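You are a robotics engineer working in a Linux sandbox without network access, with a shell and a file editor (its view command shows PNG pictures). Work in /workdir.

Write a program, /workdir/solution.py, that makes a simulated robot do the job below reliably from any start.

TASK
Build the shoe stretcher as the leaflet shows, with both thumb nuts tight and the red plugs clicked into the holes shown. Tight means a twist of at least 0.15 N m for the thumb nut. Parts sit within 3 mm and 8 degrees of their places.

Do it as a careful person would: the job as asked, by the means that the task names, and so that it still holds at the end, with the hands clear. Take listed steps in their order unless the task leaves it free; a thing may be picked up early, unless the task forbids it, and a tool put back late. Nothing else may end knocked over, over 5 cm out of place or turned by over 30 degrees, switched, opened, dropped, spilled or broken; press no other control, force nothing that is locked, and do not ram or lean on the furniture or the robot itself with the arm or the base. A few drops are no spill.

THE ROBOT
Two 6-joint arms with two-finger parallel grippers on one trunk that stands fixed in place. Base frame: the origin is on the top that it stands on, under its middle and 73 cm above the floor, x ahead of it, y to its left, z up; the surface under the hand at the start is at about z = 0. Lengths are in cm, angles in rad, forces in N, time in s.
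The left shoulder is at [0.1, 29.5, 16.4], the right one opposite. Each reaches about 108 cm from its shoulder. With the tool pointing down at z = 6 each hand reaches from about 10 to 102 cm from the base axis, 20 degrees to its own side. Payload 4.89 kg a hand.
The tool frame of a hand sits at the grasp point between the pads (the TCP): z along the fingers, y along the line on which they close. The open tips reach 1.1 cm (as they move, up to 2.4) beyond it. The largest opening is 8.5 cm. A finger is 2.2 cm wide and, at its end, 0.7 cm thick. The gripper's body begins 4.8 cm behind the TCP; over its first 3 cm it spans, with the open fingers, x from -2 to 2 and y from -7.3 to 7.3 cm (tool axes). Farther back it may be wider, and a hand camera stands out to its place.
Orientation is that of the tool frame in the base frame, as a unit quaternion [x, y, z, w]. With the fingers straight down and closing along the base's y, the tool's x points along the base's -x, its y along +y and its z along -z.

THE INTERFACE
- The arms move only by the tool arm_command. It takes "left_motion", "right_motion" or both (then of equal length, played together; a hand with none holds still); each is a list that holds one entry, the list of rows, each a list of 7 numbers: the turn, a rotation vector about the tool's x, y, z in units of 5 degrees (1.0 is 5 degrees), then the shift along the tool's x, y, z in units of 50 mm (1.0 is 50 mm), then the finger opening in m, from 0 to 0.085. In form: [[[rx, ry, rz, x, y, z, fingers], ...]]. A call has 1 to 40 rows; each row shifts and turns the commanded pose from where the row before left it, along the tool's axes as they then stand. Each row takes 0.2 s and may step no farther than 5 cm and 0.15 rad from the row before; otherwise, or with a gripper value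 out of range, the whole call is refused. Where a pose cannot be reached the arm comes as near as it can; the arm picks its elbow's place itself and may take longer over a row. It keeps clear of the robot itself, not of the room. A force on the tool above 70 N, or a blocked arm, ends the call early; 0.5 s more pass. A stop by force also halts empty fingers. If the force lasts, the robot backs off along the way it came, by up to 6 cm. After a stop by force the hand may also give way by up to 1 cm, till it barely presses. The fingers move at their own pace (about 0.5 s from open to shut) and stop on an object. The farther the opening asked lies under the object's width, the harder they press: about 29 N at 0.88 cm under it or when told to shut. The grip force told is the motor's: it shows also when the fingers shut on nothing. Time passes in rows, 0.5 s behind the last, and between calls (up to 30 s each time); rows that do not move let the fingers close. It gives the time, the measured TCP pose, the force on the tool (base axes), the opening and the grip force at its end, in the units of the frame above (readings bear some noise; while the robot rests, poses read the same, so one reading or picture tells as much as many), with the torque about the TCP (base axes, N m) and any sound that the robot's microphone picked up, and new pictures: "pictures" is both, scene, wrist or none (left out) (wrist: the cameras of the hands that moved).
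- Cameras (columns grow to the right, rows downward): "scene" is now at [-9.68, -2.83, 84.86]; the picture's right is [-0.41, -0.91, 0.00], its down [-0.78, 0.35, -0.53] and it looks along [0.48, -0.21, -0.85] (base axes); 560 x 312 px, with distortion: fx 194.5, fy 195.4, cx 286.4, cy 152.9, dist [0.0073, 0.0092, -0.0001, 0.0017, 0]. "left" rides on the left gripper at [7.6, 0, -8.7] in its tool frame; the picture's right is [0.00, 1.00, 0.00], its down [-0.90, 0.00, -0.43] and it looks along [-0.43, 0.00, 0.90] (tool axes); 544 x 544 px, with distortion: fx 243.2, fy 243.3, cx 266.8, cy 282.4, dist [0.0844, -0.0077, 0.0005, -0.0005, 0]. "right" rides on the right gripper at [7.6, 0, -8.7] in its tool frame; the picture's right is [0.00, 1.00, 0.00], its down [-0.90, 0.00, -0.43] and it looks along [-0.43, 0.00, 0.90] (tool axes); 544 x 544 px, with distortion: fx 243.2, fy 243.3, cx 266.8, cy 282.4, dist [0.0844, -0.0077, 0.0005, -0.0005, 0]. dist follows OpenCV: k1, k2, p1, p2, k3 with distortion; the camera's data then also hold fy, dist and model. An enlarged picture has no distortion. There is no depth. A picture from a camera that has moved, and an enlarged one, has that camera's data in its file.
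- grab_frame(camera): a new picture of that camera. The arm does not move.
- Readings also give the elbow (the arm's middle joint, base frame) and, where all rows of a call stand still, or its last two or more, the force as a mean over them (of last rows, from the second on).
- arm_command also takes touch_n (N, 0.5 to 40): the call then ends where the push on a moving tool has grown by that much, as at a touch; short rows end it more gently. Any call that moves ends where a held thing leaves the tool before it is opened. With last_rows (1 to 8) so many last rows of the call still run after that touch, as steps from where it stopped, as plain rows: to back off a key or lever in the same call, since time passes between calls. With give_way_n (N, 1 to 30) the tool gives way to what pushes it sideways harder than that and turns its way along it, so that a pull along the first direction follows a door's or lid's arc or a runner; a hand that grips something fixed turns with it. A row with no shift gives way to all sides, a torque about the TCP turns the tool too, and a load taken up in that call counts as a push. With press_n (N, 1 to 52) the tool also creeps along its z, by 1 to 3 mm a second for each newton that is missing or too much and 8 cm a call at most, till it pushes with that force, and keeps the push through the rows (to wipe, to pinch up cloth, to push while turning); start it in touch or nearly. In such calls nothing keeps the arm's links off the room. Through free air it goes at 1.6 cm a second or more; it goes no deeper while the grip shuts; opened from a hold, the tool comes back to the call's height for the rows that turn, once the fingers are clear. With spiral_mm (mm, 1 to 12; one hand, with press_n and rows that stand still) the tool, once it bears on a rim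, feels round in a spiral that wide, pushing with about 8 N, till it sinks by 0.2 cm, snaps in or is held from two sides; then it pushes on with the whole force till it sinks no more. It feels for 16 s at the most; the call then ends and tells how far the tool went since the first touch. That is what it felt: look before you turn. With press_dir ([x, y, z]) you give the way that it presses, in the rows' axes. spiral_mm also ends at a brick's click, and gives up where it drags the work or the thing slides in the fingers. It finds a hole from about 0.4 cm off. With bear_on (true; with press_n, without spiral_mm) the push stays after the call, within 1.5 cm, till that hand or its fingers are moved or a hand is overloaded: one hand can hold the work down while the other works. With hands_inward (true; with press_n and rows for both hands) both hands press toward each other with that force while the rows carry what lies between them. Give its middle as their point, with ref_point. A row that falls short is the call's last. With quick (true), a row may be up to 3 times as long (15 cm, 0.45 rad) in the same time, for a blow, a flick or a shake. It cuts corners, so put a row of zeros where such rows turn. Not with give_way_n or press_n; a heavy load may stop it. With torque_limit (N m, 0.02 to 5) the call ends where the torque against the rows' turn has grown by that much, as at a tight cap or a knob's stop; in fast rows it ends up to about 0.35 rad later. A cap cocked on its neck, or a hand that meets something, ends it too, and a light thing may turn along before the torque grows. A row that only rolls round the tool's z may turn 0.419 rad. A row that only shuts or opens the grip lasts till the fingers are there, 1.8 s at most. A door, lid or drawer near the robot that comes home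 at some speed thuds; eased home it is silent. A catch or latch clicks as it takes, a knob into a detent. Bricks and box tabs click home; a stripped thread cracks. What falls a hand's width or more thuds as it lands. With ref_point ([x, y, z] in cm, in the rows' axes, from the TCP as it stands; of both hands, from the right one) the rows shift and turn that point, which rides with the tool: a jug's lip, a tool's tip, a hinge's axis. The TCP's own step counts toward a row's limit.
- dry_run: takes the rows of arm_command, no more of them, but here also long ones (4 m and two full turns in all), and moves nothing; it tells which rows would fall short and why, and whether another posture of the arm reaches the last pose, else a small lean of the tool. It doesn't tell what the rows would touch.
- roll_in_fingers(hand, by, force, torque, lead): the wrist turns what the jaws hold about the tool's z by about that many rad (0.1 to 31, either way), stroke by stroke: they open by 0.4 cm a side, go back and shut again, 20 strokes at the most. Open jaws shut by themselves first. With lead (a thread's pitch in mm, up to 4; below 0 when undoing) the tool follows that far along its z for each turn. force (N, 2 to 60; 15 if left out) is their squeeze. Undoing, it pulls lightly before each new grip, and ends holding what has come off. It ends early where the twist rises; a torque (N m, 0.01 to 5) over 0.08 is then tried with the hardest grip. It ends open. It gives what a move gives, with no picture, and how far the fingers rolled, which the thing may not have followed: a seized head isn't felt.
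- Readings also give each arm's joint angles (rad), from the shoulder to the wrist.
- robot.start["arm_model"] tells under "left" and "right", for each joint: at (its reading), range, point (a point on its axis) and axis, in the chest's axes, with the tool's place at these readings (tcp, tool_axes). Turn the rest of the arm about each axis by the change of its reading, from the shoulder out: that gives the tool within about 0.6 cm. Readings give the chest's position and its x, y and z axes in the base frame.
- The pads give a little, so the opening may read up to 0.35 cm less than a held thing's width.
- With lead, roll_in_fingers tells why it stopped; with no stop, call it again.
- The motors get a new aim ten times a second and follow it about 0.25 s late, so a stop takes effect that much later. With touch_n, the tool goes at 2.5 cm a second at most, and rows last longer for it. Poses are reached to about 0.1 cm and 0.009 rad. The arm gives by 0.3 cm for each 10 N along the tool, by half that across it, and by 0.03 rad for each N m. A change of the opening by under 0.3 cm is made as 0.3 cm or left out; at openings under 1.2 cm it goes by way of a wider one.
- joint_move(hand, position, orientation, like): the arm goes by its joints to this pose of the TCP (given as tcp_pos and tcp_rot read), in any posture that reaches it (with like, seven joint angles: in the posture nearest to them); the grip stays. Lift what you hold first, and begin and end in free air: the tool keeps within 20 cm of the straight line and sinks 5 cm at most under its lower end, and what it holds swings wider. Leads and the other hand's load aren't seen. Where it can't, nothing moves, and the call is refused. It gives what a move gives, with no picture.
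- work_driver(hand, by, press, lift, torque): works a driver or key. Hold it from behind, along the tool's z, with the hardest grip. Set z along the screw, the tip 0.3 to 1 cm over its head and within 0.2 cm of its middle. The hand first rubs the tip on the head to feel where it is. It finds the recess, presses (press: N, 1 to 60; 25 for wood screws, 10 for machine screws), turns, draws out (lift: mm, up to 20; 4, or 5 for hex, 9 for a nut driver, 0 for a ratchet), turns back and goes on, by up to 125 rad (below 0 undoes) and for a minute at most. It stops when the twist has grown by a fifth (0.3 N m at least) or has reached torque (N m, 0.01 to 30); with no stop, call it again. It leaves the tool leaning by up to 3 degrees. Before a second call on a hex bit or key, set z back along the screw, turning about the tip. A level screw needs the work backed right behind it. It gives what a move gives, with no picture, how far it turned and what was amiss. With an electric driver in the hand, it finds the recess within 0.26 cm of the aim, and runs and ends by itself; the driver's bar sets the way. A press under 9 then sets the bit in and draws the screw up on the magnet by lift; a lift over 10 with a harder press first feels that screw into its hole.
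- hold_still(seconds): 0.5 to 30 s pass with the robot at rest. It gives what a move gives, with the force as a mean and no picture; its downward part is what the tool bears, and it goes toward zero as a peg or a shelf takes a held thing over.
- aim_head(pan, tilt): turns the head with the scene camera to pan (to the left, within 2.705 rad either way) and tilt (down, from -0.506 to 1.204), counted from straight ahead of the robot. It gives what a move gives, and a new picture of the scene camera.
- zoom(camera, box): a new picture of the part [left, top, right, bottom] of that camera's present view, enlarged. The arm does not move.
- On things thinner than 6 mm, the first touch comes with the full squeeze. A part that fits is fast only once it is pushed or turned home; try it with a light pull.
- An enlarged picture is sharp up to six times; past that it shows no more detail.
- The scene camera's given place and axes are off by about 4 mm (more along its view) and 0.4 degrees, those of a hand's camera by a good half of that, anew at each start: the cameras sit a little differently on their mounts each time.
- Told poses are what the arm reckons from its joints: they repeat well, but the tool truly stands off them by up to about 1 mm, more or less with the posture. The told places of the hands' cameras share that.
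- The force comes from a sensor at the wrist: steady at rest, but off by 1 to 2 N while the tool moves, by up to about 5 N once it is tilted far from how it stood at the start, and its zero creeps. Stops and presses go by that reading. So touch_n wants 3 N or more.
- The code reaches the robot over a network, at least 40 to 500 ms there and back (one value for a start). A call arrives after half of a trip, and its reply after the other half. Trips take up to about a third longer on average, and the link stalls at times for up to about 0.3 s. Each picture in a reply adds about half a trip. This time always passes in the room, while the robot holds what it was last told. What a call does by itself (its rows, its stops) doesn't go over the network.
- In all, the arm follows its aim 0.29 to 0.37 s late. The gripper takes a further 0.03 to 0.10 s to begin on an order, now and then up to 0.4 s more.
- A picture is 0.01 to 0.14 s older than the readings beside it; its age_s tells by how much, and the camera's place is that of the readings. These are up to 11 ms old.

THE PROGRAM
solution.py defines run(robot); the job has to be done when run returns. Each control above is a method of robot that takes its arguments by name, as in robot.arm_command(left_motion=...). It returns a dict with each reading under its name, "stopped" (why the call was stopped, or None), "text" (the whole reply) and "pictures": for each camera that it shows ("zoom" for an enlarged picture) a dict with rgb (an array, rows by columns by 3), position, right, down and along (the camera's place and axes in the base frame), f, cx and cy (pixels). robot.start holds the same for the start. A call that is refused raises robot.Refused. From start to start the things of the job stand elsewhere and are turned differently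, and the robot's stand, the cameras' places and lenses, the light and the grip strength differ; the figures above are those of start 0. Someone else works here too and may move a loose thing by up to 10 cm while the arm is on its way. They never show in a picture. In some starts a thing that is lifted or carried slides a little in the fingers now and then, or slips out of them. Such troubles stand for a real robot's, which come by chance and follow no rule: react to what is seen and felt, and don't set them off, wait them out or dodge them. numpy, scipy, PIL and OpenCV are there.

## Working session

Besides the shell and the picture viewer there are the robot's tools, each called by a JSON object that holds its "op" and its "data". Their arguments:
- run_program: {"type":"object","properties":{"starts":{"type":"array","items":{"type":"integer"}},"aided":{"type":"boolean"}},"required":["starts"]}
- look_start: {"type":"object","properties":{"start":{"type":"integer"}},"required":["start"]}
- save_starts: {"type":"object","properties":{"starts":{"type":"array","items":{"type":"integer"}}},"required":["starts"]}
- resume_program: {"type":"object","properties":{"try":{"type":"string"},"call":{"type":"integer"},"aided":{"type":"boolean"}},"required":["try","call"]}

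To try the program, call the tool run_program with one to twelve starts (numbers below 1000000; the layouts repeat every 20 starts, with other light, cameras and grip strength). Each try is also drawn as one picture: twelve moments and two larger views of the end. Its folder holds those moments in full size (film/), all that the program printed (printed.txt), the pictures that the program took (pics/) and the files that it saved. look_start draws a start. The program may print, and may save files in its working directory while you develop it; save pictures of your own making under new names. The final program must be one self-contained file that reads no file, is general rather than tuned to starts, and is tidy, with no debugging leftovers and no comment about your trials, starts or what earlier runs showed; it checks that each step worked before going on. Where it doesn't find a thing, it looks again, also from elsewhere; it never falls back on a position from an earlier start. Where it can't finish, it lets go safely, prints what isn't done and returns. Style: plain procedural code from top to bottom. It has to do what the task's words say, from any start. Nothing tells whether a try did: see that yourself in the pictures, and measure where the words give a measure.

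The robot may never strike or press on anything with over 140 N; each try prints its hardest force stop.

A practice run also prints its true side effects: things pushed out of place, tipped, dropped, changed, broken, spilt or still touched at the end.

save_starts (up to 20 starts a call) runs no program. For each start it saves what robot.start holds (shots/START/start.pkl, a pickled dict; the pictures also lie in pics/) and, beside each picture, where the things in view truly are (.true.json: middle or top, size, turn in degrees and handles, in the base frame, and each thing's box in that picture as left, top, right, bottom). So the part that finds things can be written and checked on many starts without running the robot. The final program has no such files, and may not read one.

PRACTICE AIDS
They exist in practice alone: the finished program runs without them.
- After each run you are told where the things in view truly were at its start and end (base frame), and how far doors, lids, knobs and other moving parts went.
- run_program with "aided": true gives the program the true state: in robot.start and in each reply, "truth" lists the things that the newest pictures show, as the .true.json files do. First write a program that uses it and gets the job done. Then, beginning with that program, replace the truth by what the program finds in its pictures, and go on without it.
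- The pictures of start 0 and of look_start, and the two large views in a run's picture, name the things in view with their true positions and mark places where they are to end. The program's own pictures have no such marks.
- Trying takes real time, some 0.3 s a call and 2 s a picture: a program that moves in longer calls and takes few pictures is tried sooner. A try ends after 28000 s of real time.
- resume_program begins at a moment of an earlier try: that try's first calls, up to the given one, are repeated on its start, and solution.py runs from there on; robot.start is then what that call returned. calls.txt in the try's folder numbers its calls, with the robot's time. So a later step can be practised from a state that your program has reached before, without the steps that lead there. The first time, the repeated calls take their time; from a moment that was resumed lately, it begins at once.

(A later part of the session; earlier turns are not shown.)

View /workdir/tmp/b.png

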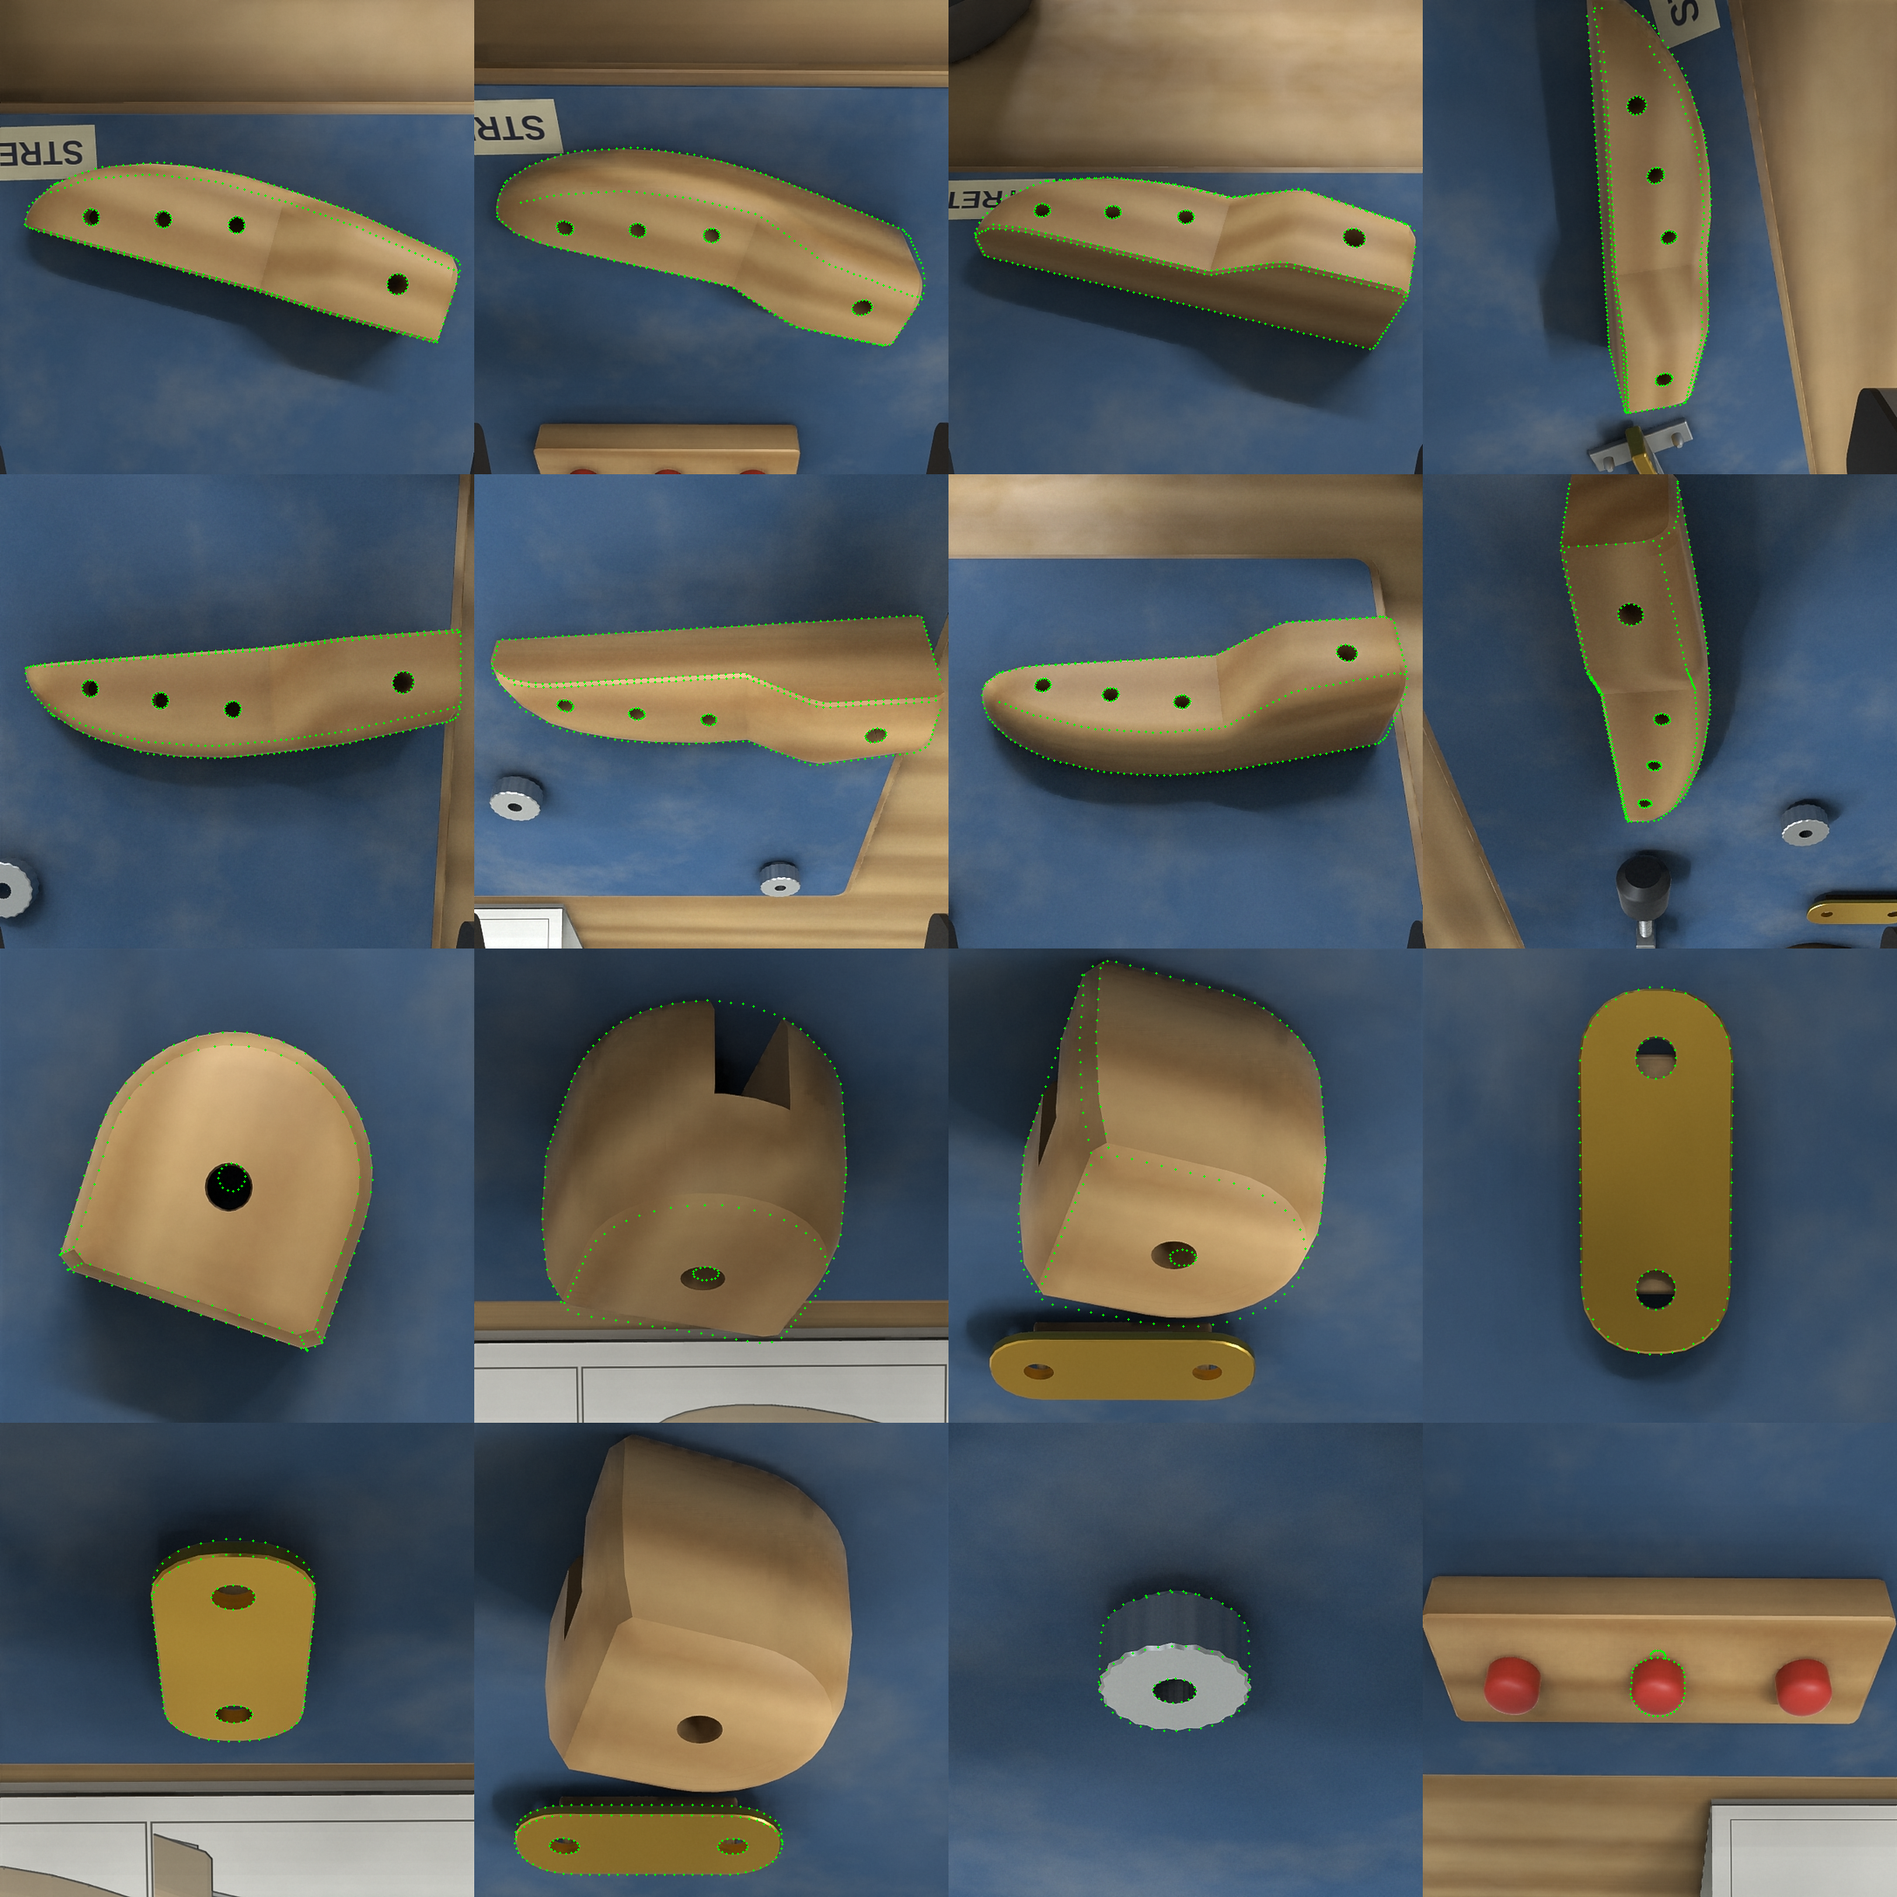

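View /workdir/tmp/a.png

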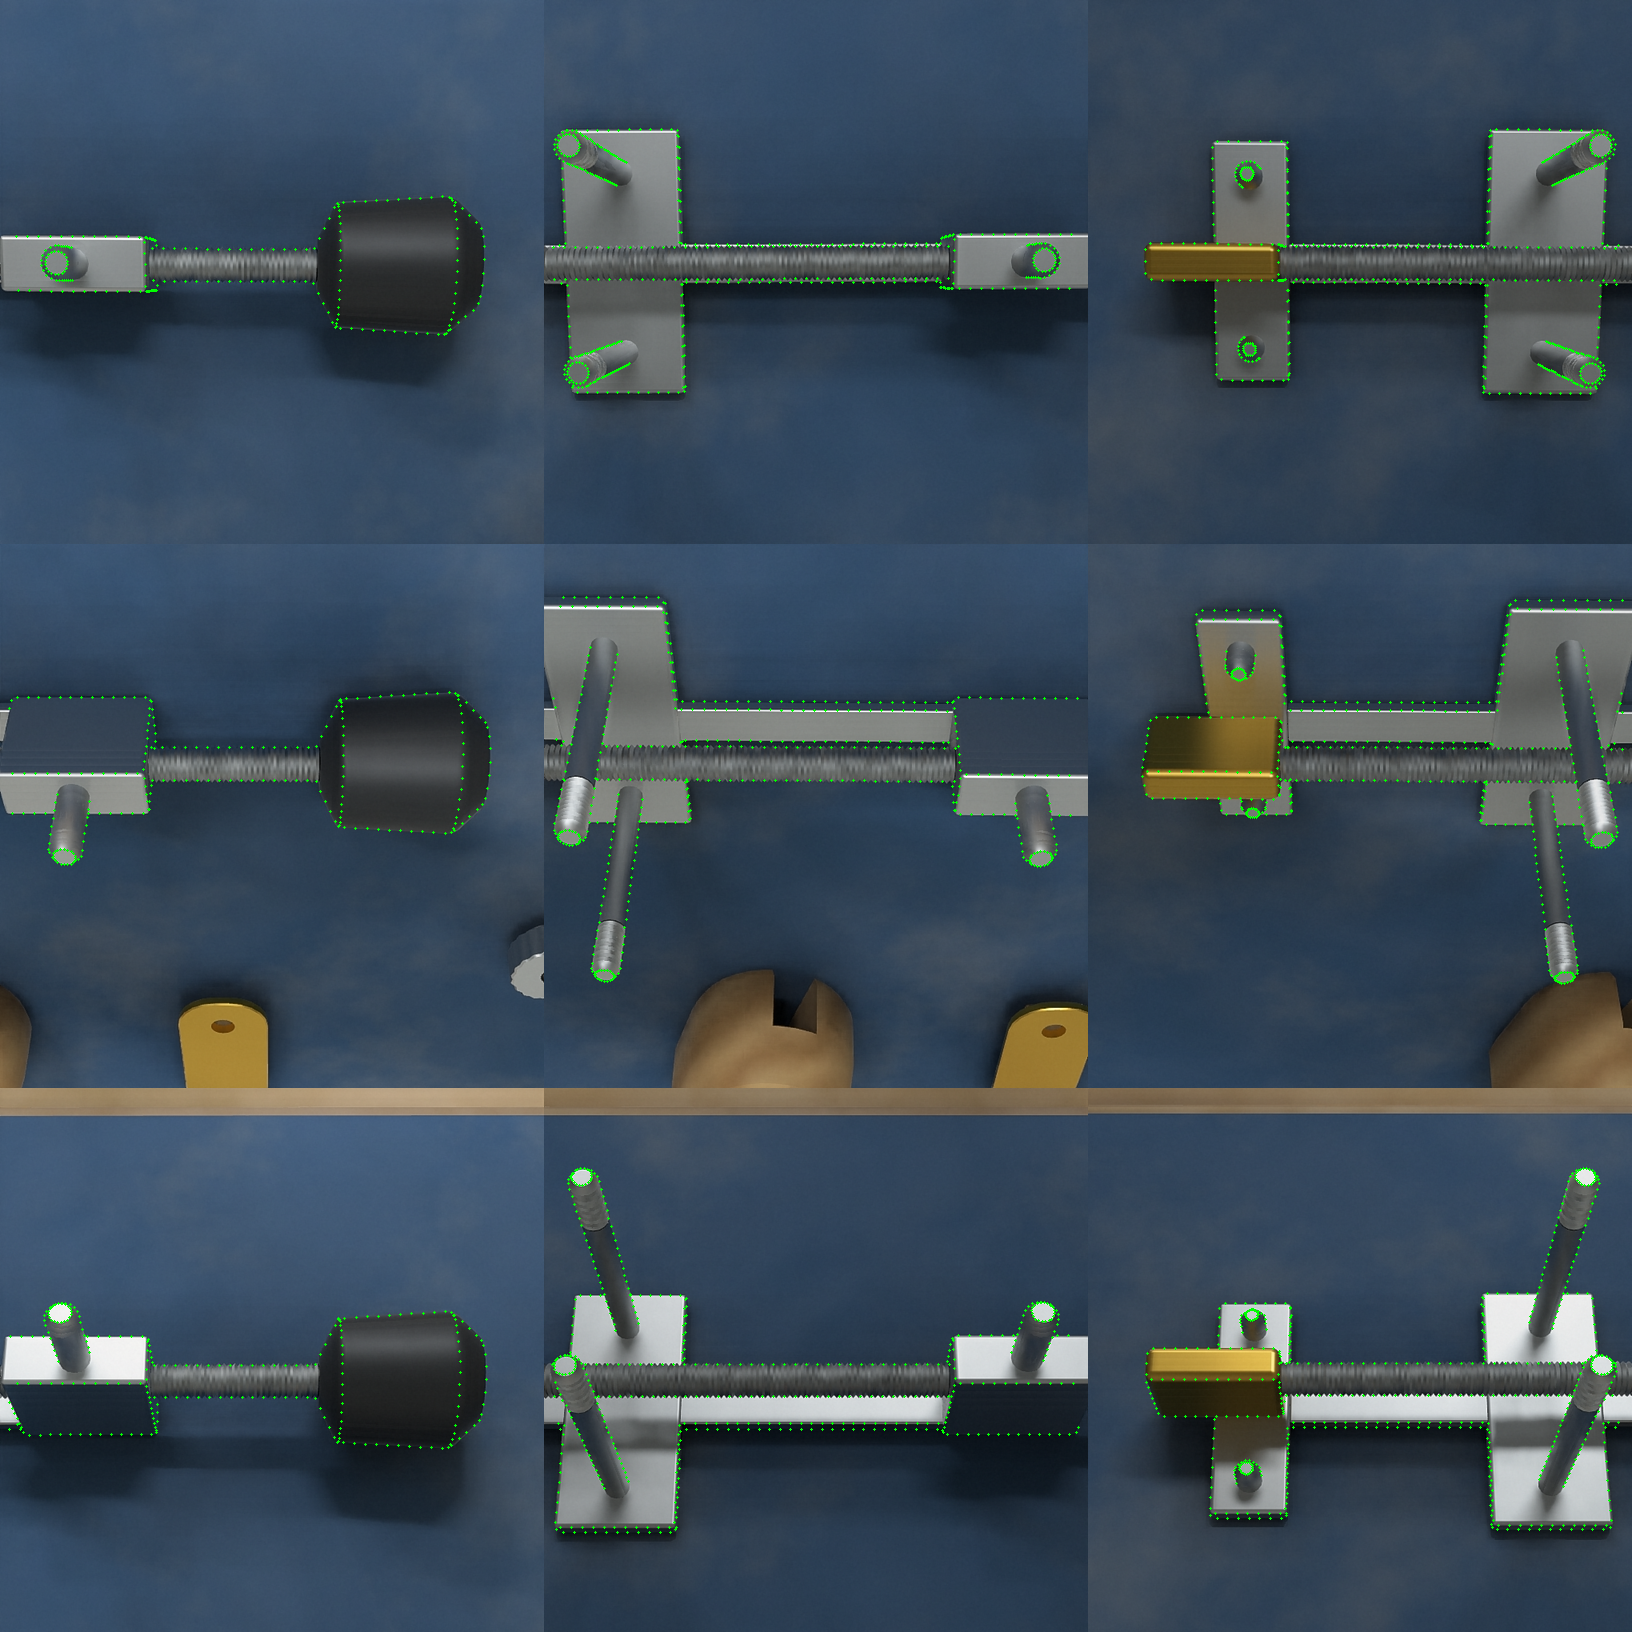

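```bash
cd /workdir; ls; ls dev src tmp runs; wc -l dev/* src/*
```

```text
dev
pics
runs
shots
solution.py
src
start0
tmp
dev:
base.py
models_p.py
mont.py
motion0.py
tri.py
vis0.py

runs:
002_start1
003_start8
004_start8
005_start8
006_start8
007_start0
007_start1
007_start10
007_start11
007_start12
007_start2
007_start3
007_start4
007_start5
007_start6
007_start7
007_start9
008_start1021
008_start13
008_start14
008_start15
008_start16
008_start17
008_start18
008_start19
008_start28
008_start5042

src:
10_geometry.py

tmp:
a.png
b.png
fit1.pkl
scenes0.png
scenes1.png
t1.py
t2.py
   53 dev/base.py
   48 dev/models_p.py
   10 dev/mont.py
   88 dev/motion0.py
   15 dev/tri.py
   83 dev/vis0.py
  146 src/10_geometry.py
  443 total
```

```bash
cd /workdir; cat src/10_geometry.py; cat dev/models_p.py
```

```text
from types import SimpleNamespace as Record

import cv2
import numpy as np
from numpy.linalg import inv, norm
from scipy.spatial import ConvexHull
from scipy.spatial.transform import Rotation

# ---------------------------------------------------------------- poses

UP = np.array([0.0, 0.0, 1.0])
DOWN = np.diag([-1.0, 1.0, -1.0])


def turn(vector):
    return Rotation.from_rotvec(vector).as_matrix()


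def turn_vector(matrix):
    return Rotation.from_matrix(matrix).as_rotvec()


def frame(position=(0, 0, 0), rotation=np.eye(3)):
    pose = np.eye(4)
    pose[:3, :3], pose[:3, 3] = rotation, position
    return pose


def flat(position, yaw=0.0):
    return frame(position, turn(UP * yaw))


def shifted(pose, shift):
    return frame(pose[:3, 3] + shift, pose[:3, :3])


def apply(pose, points):
    return np.asarray(points, float) @ pose[:3, :3].T + pose[:3, 3]


def unit(vectors):
    return vectors / np.maximum(norm(vectors, axis=-1, keepdims=True), 1e-9)


def wrap(angle):
    return (angle + np.pi) % (2 * np.pi) - np.pi


def yaw_of(pose):
    return np.arctan2(pose[1, 0], pose[0, 0])


def swing(a, b):
    """The smallest rotation vector that turns direction a into direction b."""
    axis = np.cross(a, b)
    return unit(axis) * np.arctan2(norm(axis), np.dot(a, b))


def gap(a, b):
    """Distance and angle between two poses."""
    return norm(a[:3, 3] - b[:3, 3]), norm(turn_vector(a[:3, :3].T @ b[:3, :3]))


# ---------------------------------------------------------------- shapes

def box(xs, ys, zs):
    return np.array([(x, y, z) for x in xs for y in ys for z in zs], float)


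def lathe(profile, centre=(0, 0, 0), along_x=False, sides=20):
    """Points of a round body; profile lists (height, radius)."""
    angles = np.arange(sides) * 2 * np.pi / sides
    points = np.array([(r * np.cos(a), r * np.sin(a), h) for h, r in profile for a in angles])
    return (points[:, [2, 0, 1]] if along_x else points) + centre


def depth_in(planes, points):
    return -(points @ planes[:, :3].T + planes[:, 3]).max(axis=-1)


def hull_edges(hull, spacing):
    """Samples of a hull's edges: point, tangent, both face normals and length."""
    samples = []
    for i, corners in enumerate(hull.simplices):
        for k, j in enumerate(hull.neighbors[i]):
            n1, n2 = hull.equations[i, :3], hull.equations[j, :3]
            if j > i and n1 @ n2 < 0.99995:
                a, b = hull.points[np.delete(corners, k)]
                length = norm(b - a)
                count = max(1, round(length / spacing))
                samples += [(*(a + (b - a) * (s + 0.5) / count), *((b - a) / length), *n1, *n2,
                             length / count) for s in range(count)]
    return np.array(samples)


def hull_skin(hull, count):
    """Evenly spread points on a hull, with their normals."""
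    corners = hull.points[hull.simplices]
    area = norm(np.cross(corners[:, 1] - corners[:, 0], corners[:, 2] - corners[:, 0]), axis=1)
    chosen = np.searchsorted(np.cumsum(area), (np.arange(count) + 0.5) / count * area.sum())
    mix = np.random.default_rng(0).dirichlet([1, 1, 1], count)
    return np.einsum("nk,nkd->nd", mix, corners[chosen]), hull.equations[chosen, :3]


def shape(solids, holes=(), spacing=0.25):
    """A model made of convex solids (points, colour, weight of its edges) and holes (centre, radius, axis z)."""
    hulls = [ConvexHull(points) for points, _, _ in solids]
    planes = [np.unique(hull.equations.round(5), axis=0) for hull in hulls]
    edges, skin = [], []
    for index, (hull, (_, colour, weight)) in enumerate(zip(hulls, solids)):
        rim = hull_edges(hull, spacing)
        spots, normals = hull_skin(hull, int(hull.area * 3) + 8)
        for other in planes[:index] + planes[index + 1:]:
            point, n1, n2 = rim[:, 0:3], rim[:, 6:9], rim[:, 9:12]
            rim = rim[np.maximum(depth_in(other, point + 0.06 * n1 - 0.02 * n2),
                                 depth_in(other, point + 0.06 * n2 - 0.02 * n1)) < 0]
            free = depth_in(other, spots + 0.03 * normals) < 0
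            spots, normals = spots[free], normals[free]
        rim[:, 12] *= weight / spacing
        edges.append(np.column_stack([rim, np.zeros(len(rim))]))
        skin.append(np.column_stack([spots, normals, np.full(len(spots), colour)]))
    skin = np.vstack(skin)
    for centre, radius, side in holes:
        angles = np.arange(16) * np.pi / 8
        edges.append([(*(centre + radius * np.array([np.cos(a), np.sin(a), 0])), -np.sin(a), np.cos(a), 0,
                       *UP * side, *UP * side, 2, 1) for a in angles])
        skin = skin[norm(skin[:, :3] - centre, axis=1) > radius + 0.1]
    edges = np.vstack(edges)
    corners = np.vstack([hull.points[hull.vertices] for hull in hulls])
    n1, n2 = edges[:, 6:9], edges[:, 9:12]
    return Record(planes=planes, corners=corners, middle=(corners.min(0) + corners.max(0)) / 2,
                  point=edges[:, 0:3], tangent=edges[:, 3:6], n1=n1, n2=n2, weight=edges[:, 12],
                  is_hole=edges[:, 13] > 0, sharp=((n1 * n2).sum(1) < 0.8) | (edges[:, 13] > 0),
                  skin=skin[:, :3], skin_normal=skin[:, 3:6], colour=skin[:, 6].astype(int), holes=holes)


def hidden(points, eye, model, margin=-0.02):
    """Which points the model, grown by margin, hides from the eye (all in the model's frame)."""
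    result = np.zeros(len(points), bool)
    for planes in model.planes:
        start = points @ planes[:, :3].T + planes[:, 3] - margin
        rate = planes[:, :3] @ eye + planes[:, 3] - margin - start
        cross = -start / np.where(np.abs(rate) < 1e-9, 1e-9, rate)
        result |= (np.where(rate < 0, cross, 0).max(1).clip(0) < np.where(rate >= 0, cross, 1).min(1).clip(max=1))
    return result

# parametrised models for dimension fitting
BOARD,WOOD,BRASS,STEEL,RED,BLACK=range(6)
PAR=dict(
 spindle=dict(sy=2.1,st=5.9,sr=0.27,thr=0.3,th0=4.55,tipr=0.19,cham=0.15,hx=-9.1,ht=4.4,hr=0.31,htip=0.21,hch=0.2,px=7.0,py=2.0,pt=1.1,pr=0.27,ptip=0.15,pch=0.15,
   cx=1.3,cy=3.1,cz=0.35,f0=6.1,f1=7.9,fy=2.8,k0=-10.6,k1=-7.6,ky=0.6,kz=2.55,w0=6.2,w1=9.2,wy=0.37,wz=2.35,wb=0.6,az=1.6,rr=0.38,by=0.45,bz=0.3,
   n0=-18.2,n1=-17.5,n2=-14.9,n3=-14.4,r0=0.8,r1=1.55,r2=1.42,r3=0.6),
 half=dict(x0=-2.1,x1=1.7,x2=4.4,x3=7.0,x4=9.0,x5=11.0,x6=12.4,x7=13.5,yi=-1.6,o0=1.6,o1=1.95,o2=2.2,o3=2.3,o4=2.0,o5=1.3,o6=0.4,o7=-1.0,
   H=4.2,h=2.6,t6=2.3,t7=1.5,rw=0.6,rh=1.2,bw=0.3,bh=0.6,ch=0.1,rt=0.25,
   hr=0.35,pr=0.28,a1=5.8,a2=8.4,a3=11.0,b1=0.5,b2=0.0,b3=-0.6),
 heel=dict(r=2.6,fx=2.6,H=4.1,top=0.5,z1=2.3,z2=3.4,i2=0.15,z0=0.8,i0=0.2,c=0.25,hr=0.4,sy=0.7,sz=2.0),
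 plate=dict(r=1.4,l=1.9,t=0.3,hy=2.1,hr=0.36),
 nut=dict(r=1.12,H=1.4,z=0.4,hub=0.7,hr=0.31),
 plug=dict(r=0.85,H=1.3,z1=0.95,z2=1.2,r2=0.65,r3=0.3,pr=0.25,pl=0.9),
)
def build(name,P=None,side=1):
    p=Record(**(P or PAR[name]))
    if name=='spindle':
        s=[]
        for y in (1,-1):
            s+=[(lathe([(p.cz,p.sr),(p.th0,p.sr)],(0,y*p.sy,0)),STEEL,1),(lathe([(p.th0,p.thr),(p.st-p.cham,p.thr),(p.st,p.tipr)],(0,y*p.sy,0)),STEEL,1),
                (lathe([(p.cz,p.pr),(p.pt-p.pch,p.pr),(p.pt,p.ptip)],(p.px,y*p.py,0)),STEEL,1)]
        s+=[(lathe([(p.kz,p.hr),(p.ht-p.hch,p.hr),(p.ht,p.htip)],(p.hx,0,0)),STEEL,1),
            (box((-p.cx,p.cx),(-p.cy,p.cy),(0,p.cz)),STEEL,1),(box((p.f0,p.f1),(-p.fy,p.fy),(0,p.cz)),STEEL,1),
            (box((p.k0,p.k1),(-p.ky,p.ky),(0,p.kz)),STEEL,1),(box((p.w0,p.w1),(-p.wy,p.wy),(p.wb,p.wz)),BRASS,1),
            (box((p.k1,p.f0),(-p.by,p.by),(0,p.bz)),STEEL,1),
            (lathe([(p.n3,p.rr),(p.w0,p.rr)],(0,0,p.az),True),STEEL,0.3),
            (lathe([(p.n0,p.r0),(p.n1,p.r1),(p.n2,p.r2),(p.n3,p.r3)],(0,0,p.az),True),BLACK,0.5)]
        return shape(s)
    if name=='half':
        def section(x,o,t):
            k=min(1,(o-p.yi)/2.0); q=min(1,t/p.h)
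            return [(x,side*y,z) for y,z in [(p.yi,0),(p.yi,t-p.ch),(p.yi+p.ch,t),(o-p.rw*k,t),(o-p.rw*k*0.3,t-p.rh*0.35*q),(o,t-p.rh*q),(o,p.bh*q),(o-p.bw*k,0)]]
        a=section(p.x0,p.o0,p.H-p.rt)+section(p.x0+0.4,p.o0+0.05,p.H)+section(p.x1,p.o1,p.H)+section(p.x2,p.o2,p.h)
        b=section(p.x2,p.o2,p.h)+section(p.x3,p.o3,p.h)+section(p.x4,p.o4,p.h)+section(p.x5,p.o5,p.h)+section(p.x6,p.o6,p.t6)+section(p.x7,p.o7,p.t7)
        return shape([(np.array(a),WOOD,0.5),(np.array(b),WOOD,0.5)],[((0,0,p.H),p.hr,1),((p.a1,side*p.b1,p.h),p.pr,1),((p.a2,side*p.b2,p.h),p.pr,1),((p.a3,side*p.b3,p.h),p.pr,1)])
    if name=='heel':
        pts=[]
        for z,i in [(0,p.i0),(p.z0,0),(p.z1,0),(p.z2,p.i2),(p.H,p.top)]:
            r=p.r-i; f=p.fx-i
            pts+=[(-r*np.sin(a),r*np.cos(a),z) for a in np.linspace(0,np.pi,13)]+[(f-p.c,r,z),(f,r-p.c,z),(f-p.c,-r,z),(f,p.c-r,z)]
        return shape([(np.array(pts),WOOD,1)],[((0,0,p.H),p.hr,1)])
    if name=='plate':
        pts=np.vstack([lathe([(0,p.r),(p.t,p.r)],(0,y*p.l,0)) for y in (1,-1)])
        return shape([(pts,BRASS,1)],[((0,y*p.hy,p.t),p.hr,1) for y in (1,-1)])
    if name=='nut':
        return shape([(lathe([(p.z,p.r),(p.H,p.r)],sides=36),STEEL,1),(lathe([(0,p.hub),(p.z,p.hub)]),STEEL,1)],[((0,0,p.H),p.hr,1)])
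    if name=='plug':
        return shape([(lathe([(0,p.r),(p.z1,p.r),(p.z2,p.r2),(p.H,p.r3)],sides=28),RED,1),(lathe([(-p.pl,p.pr),(0,p.pr)]),RED,1)])
```

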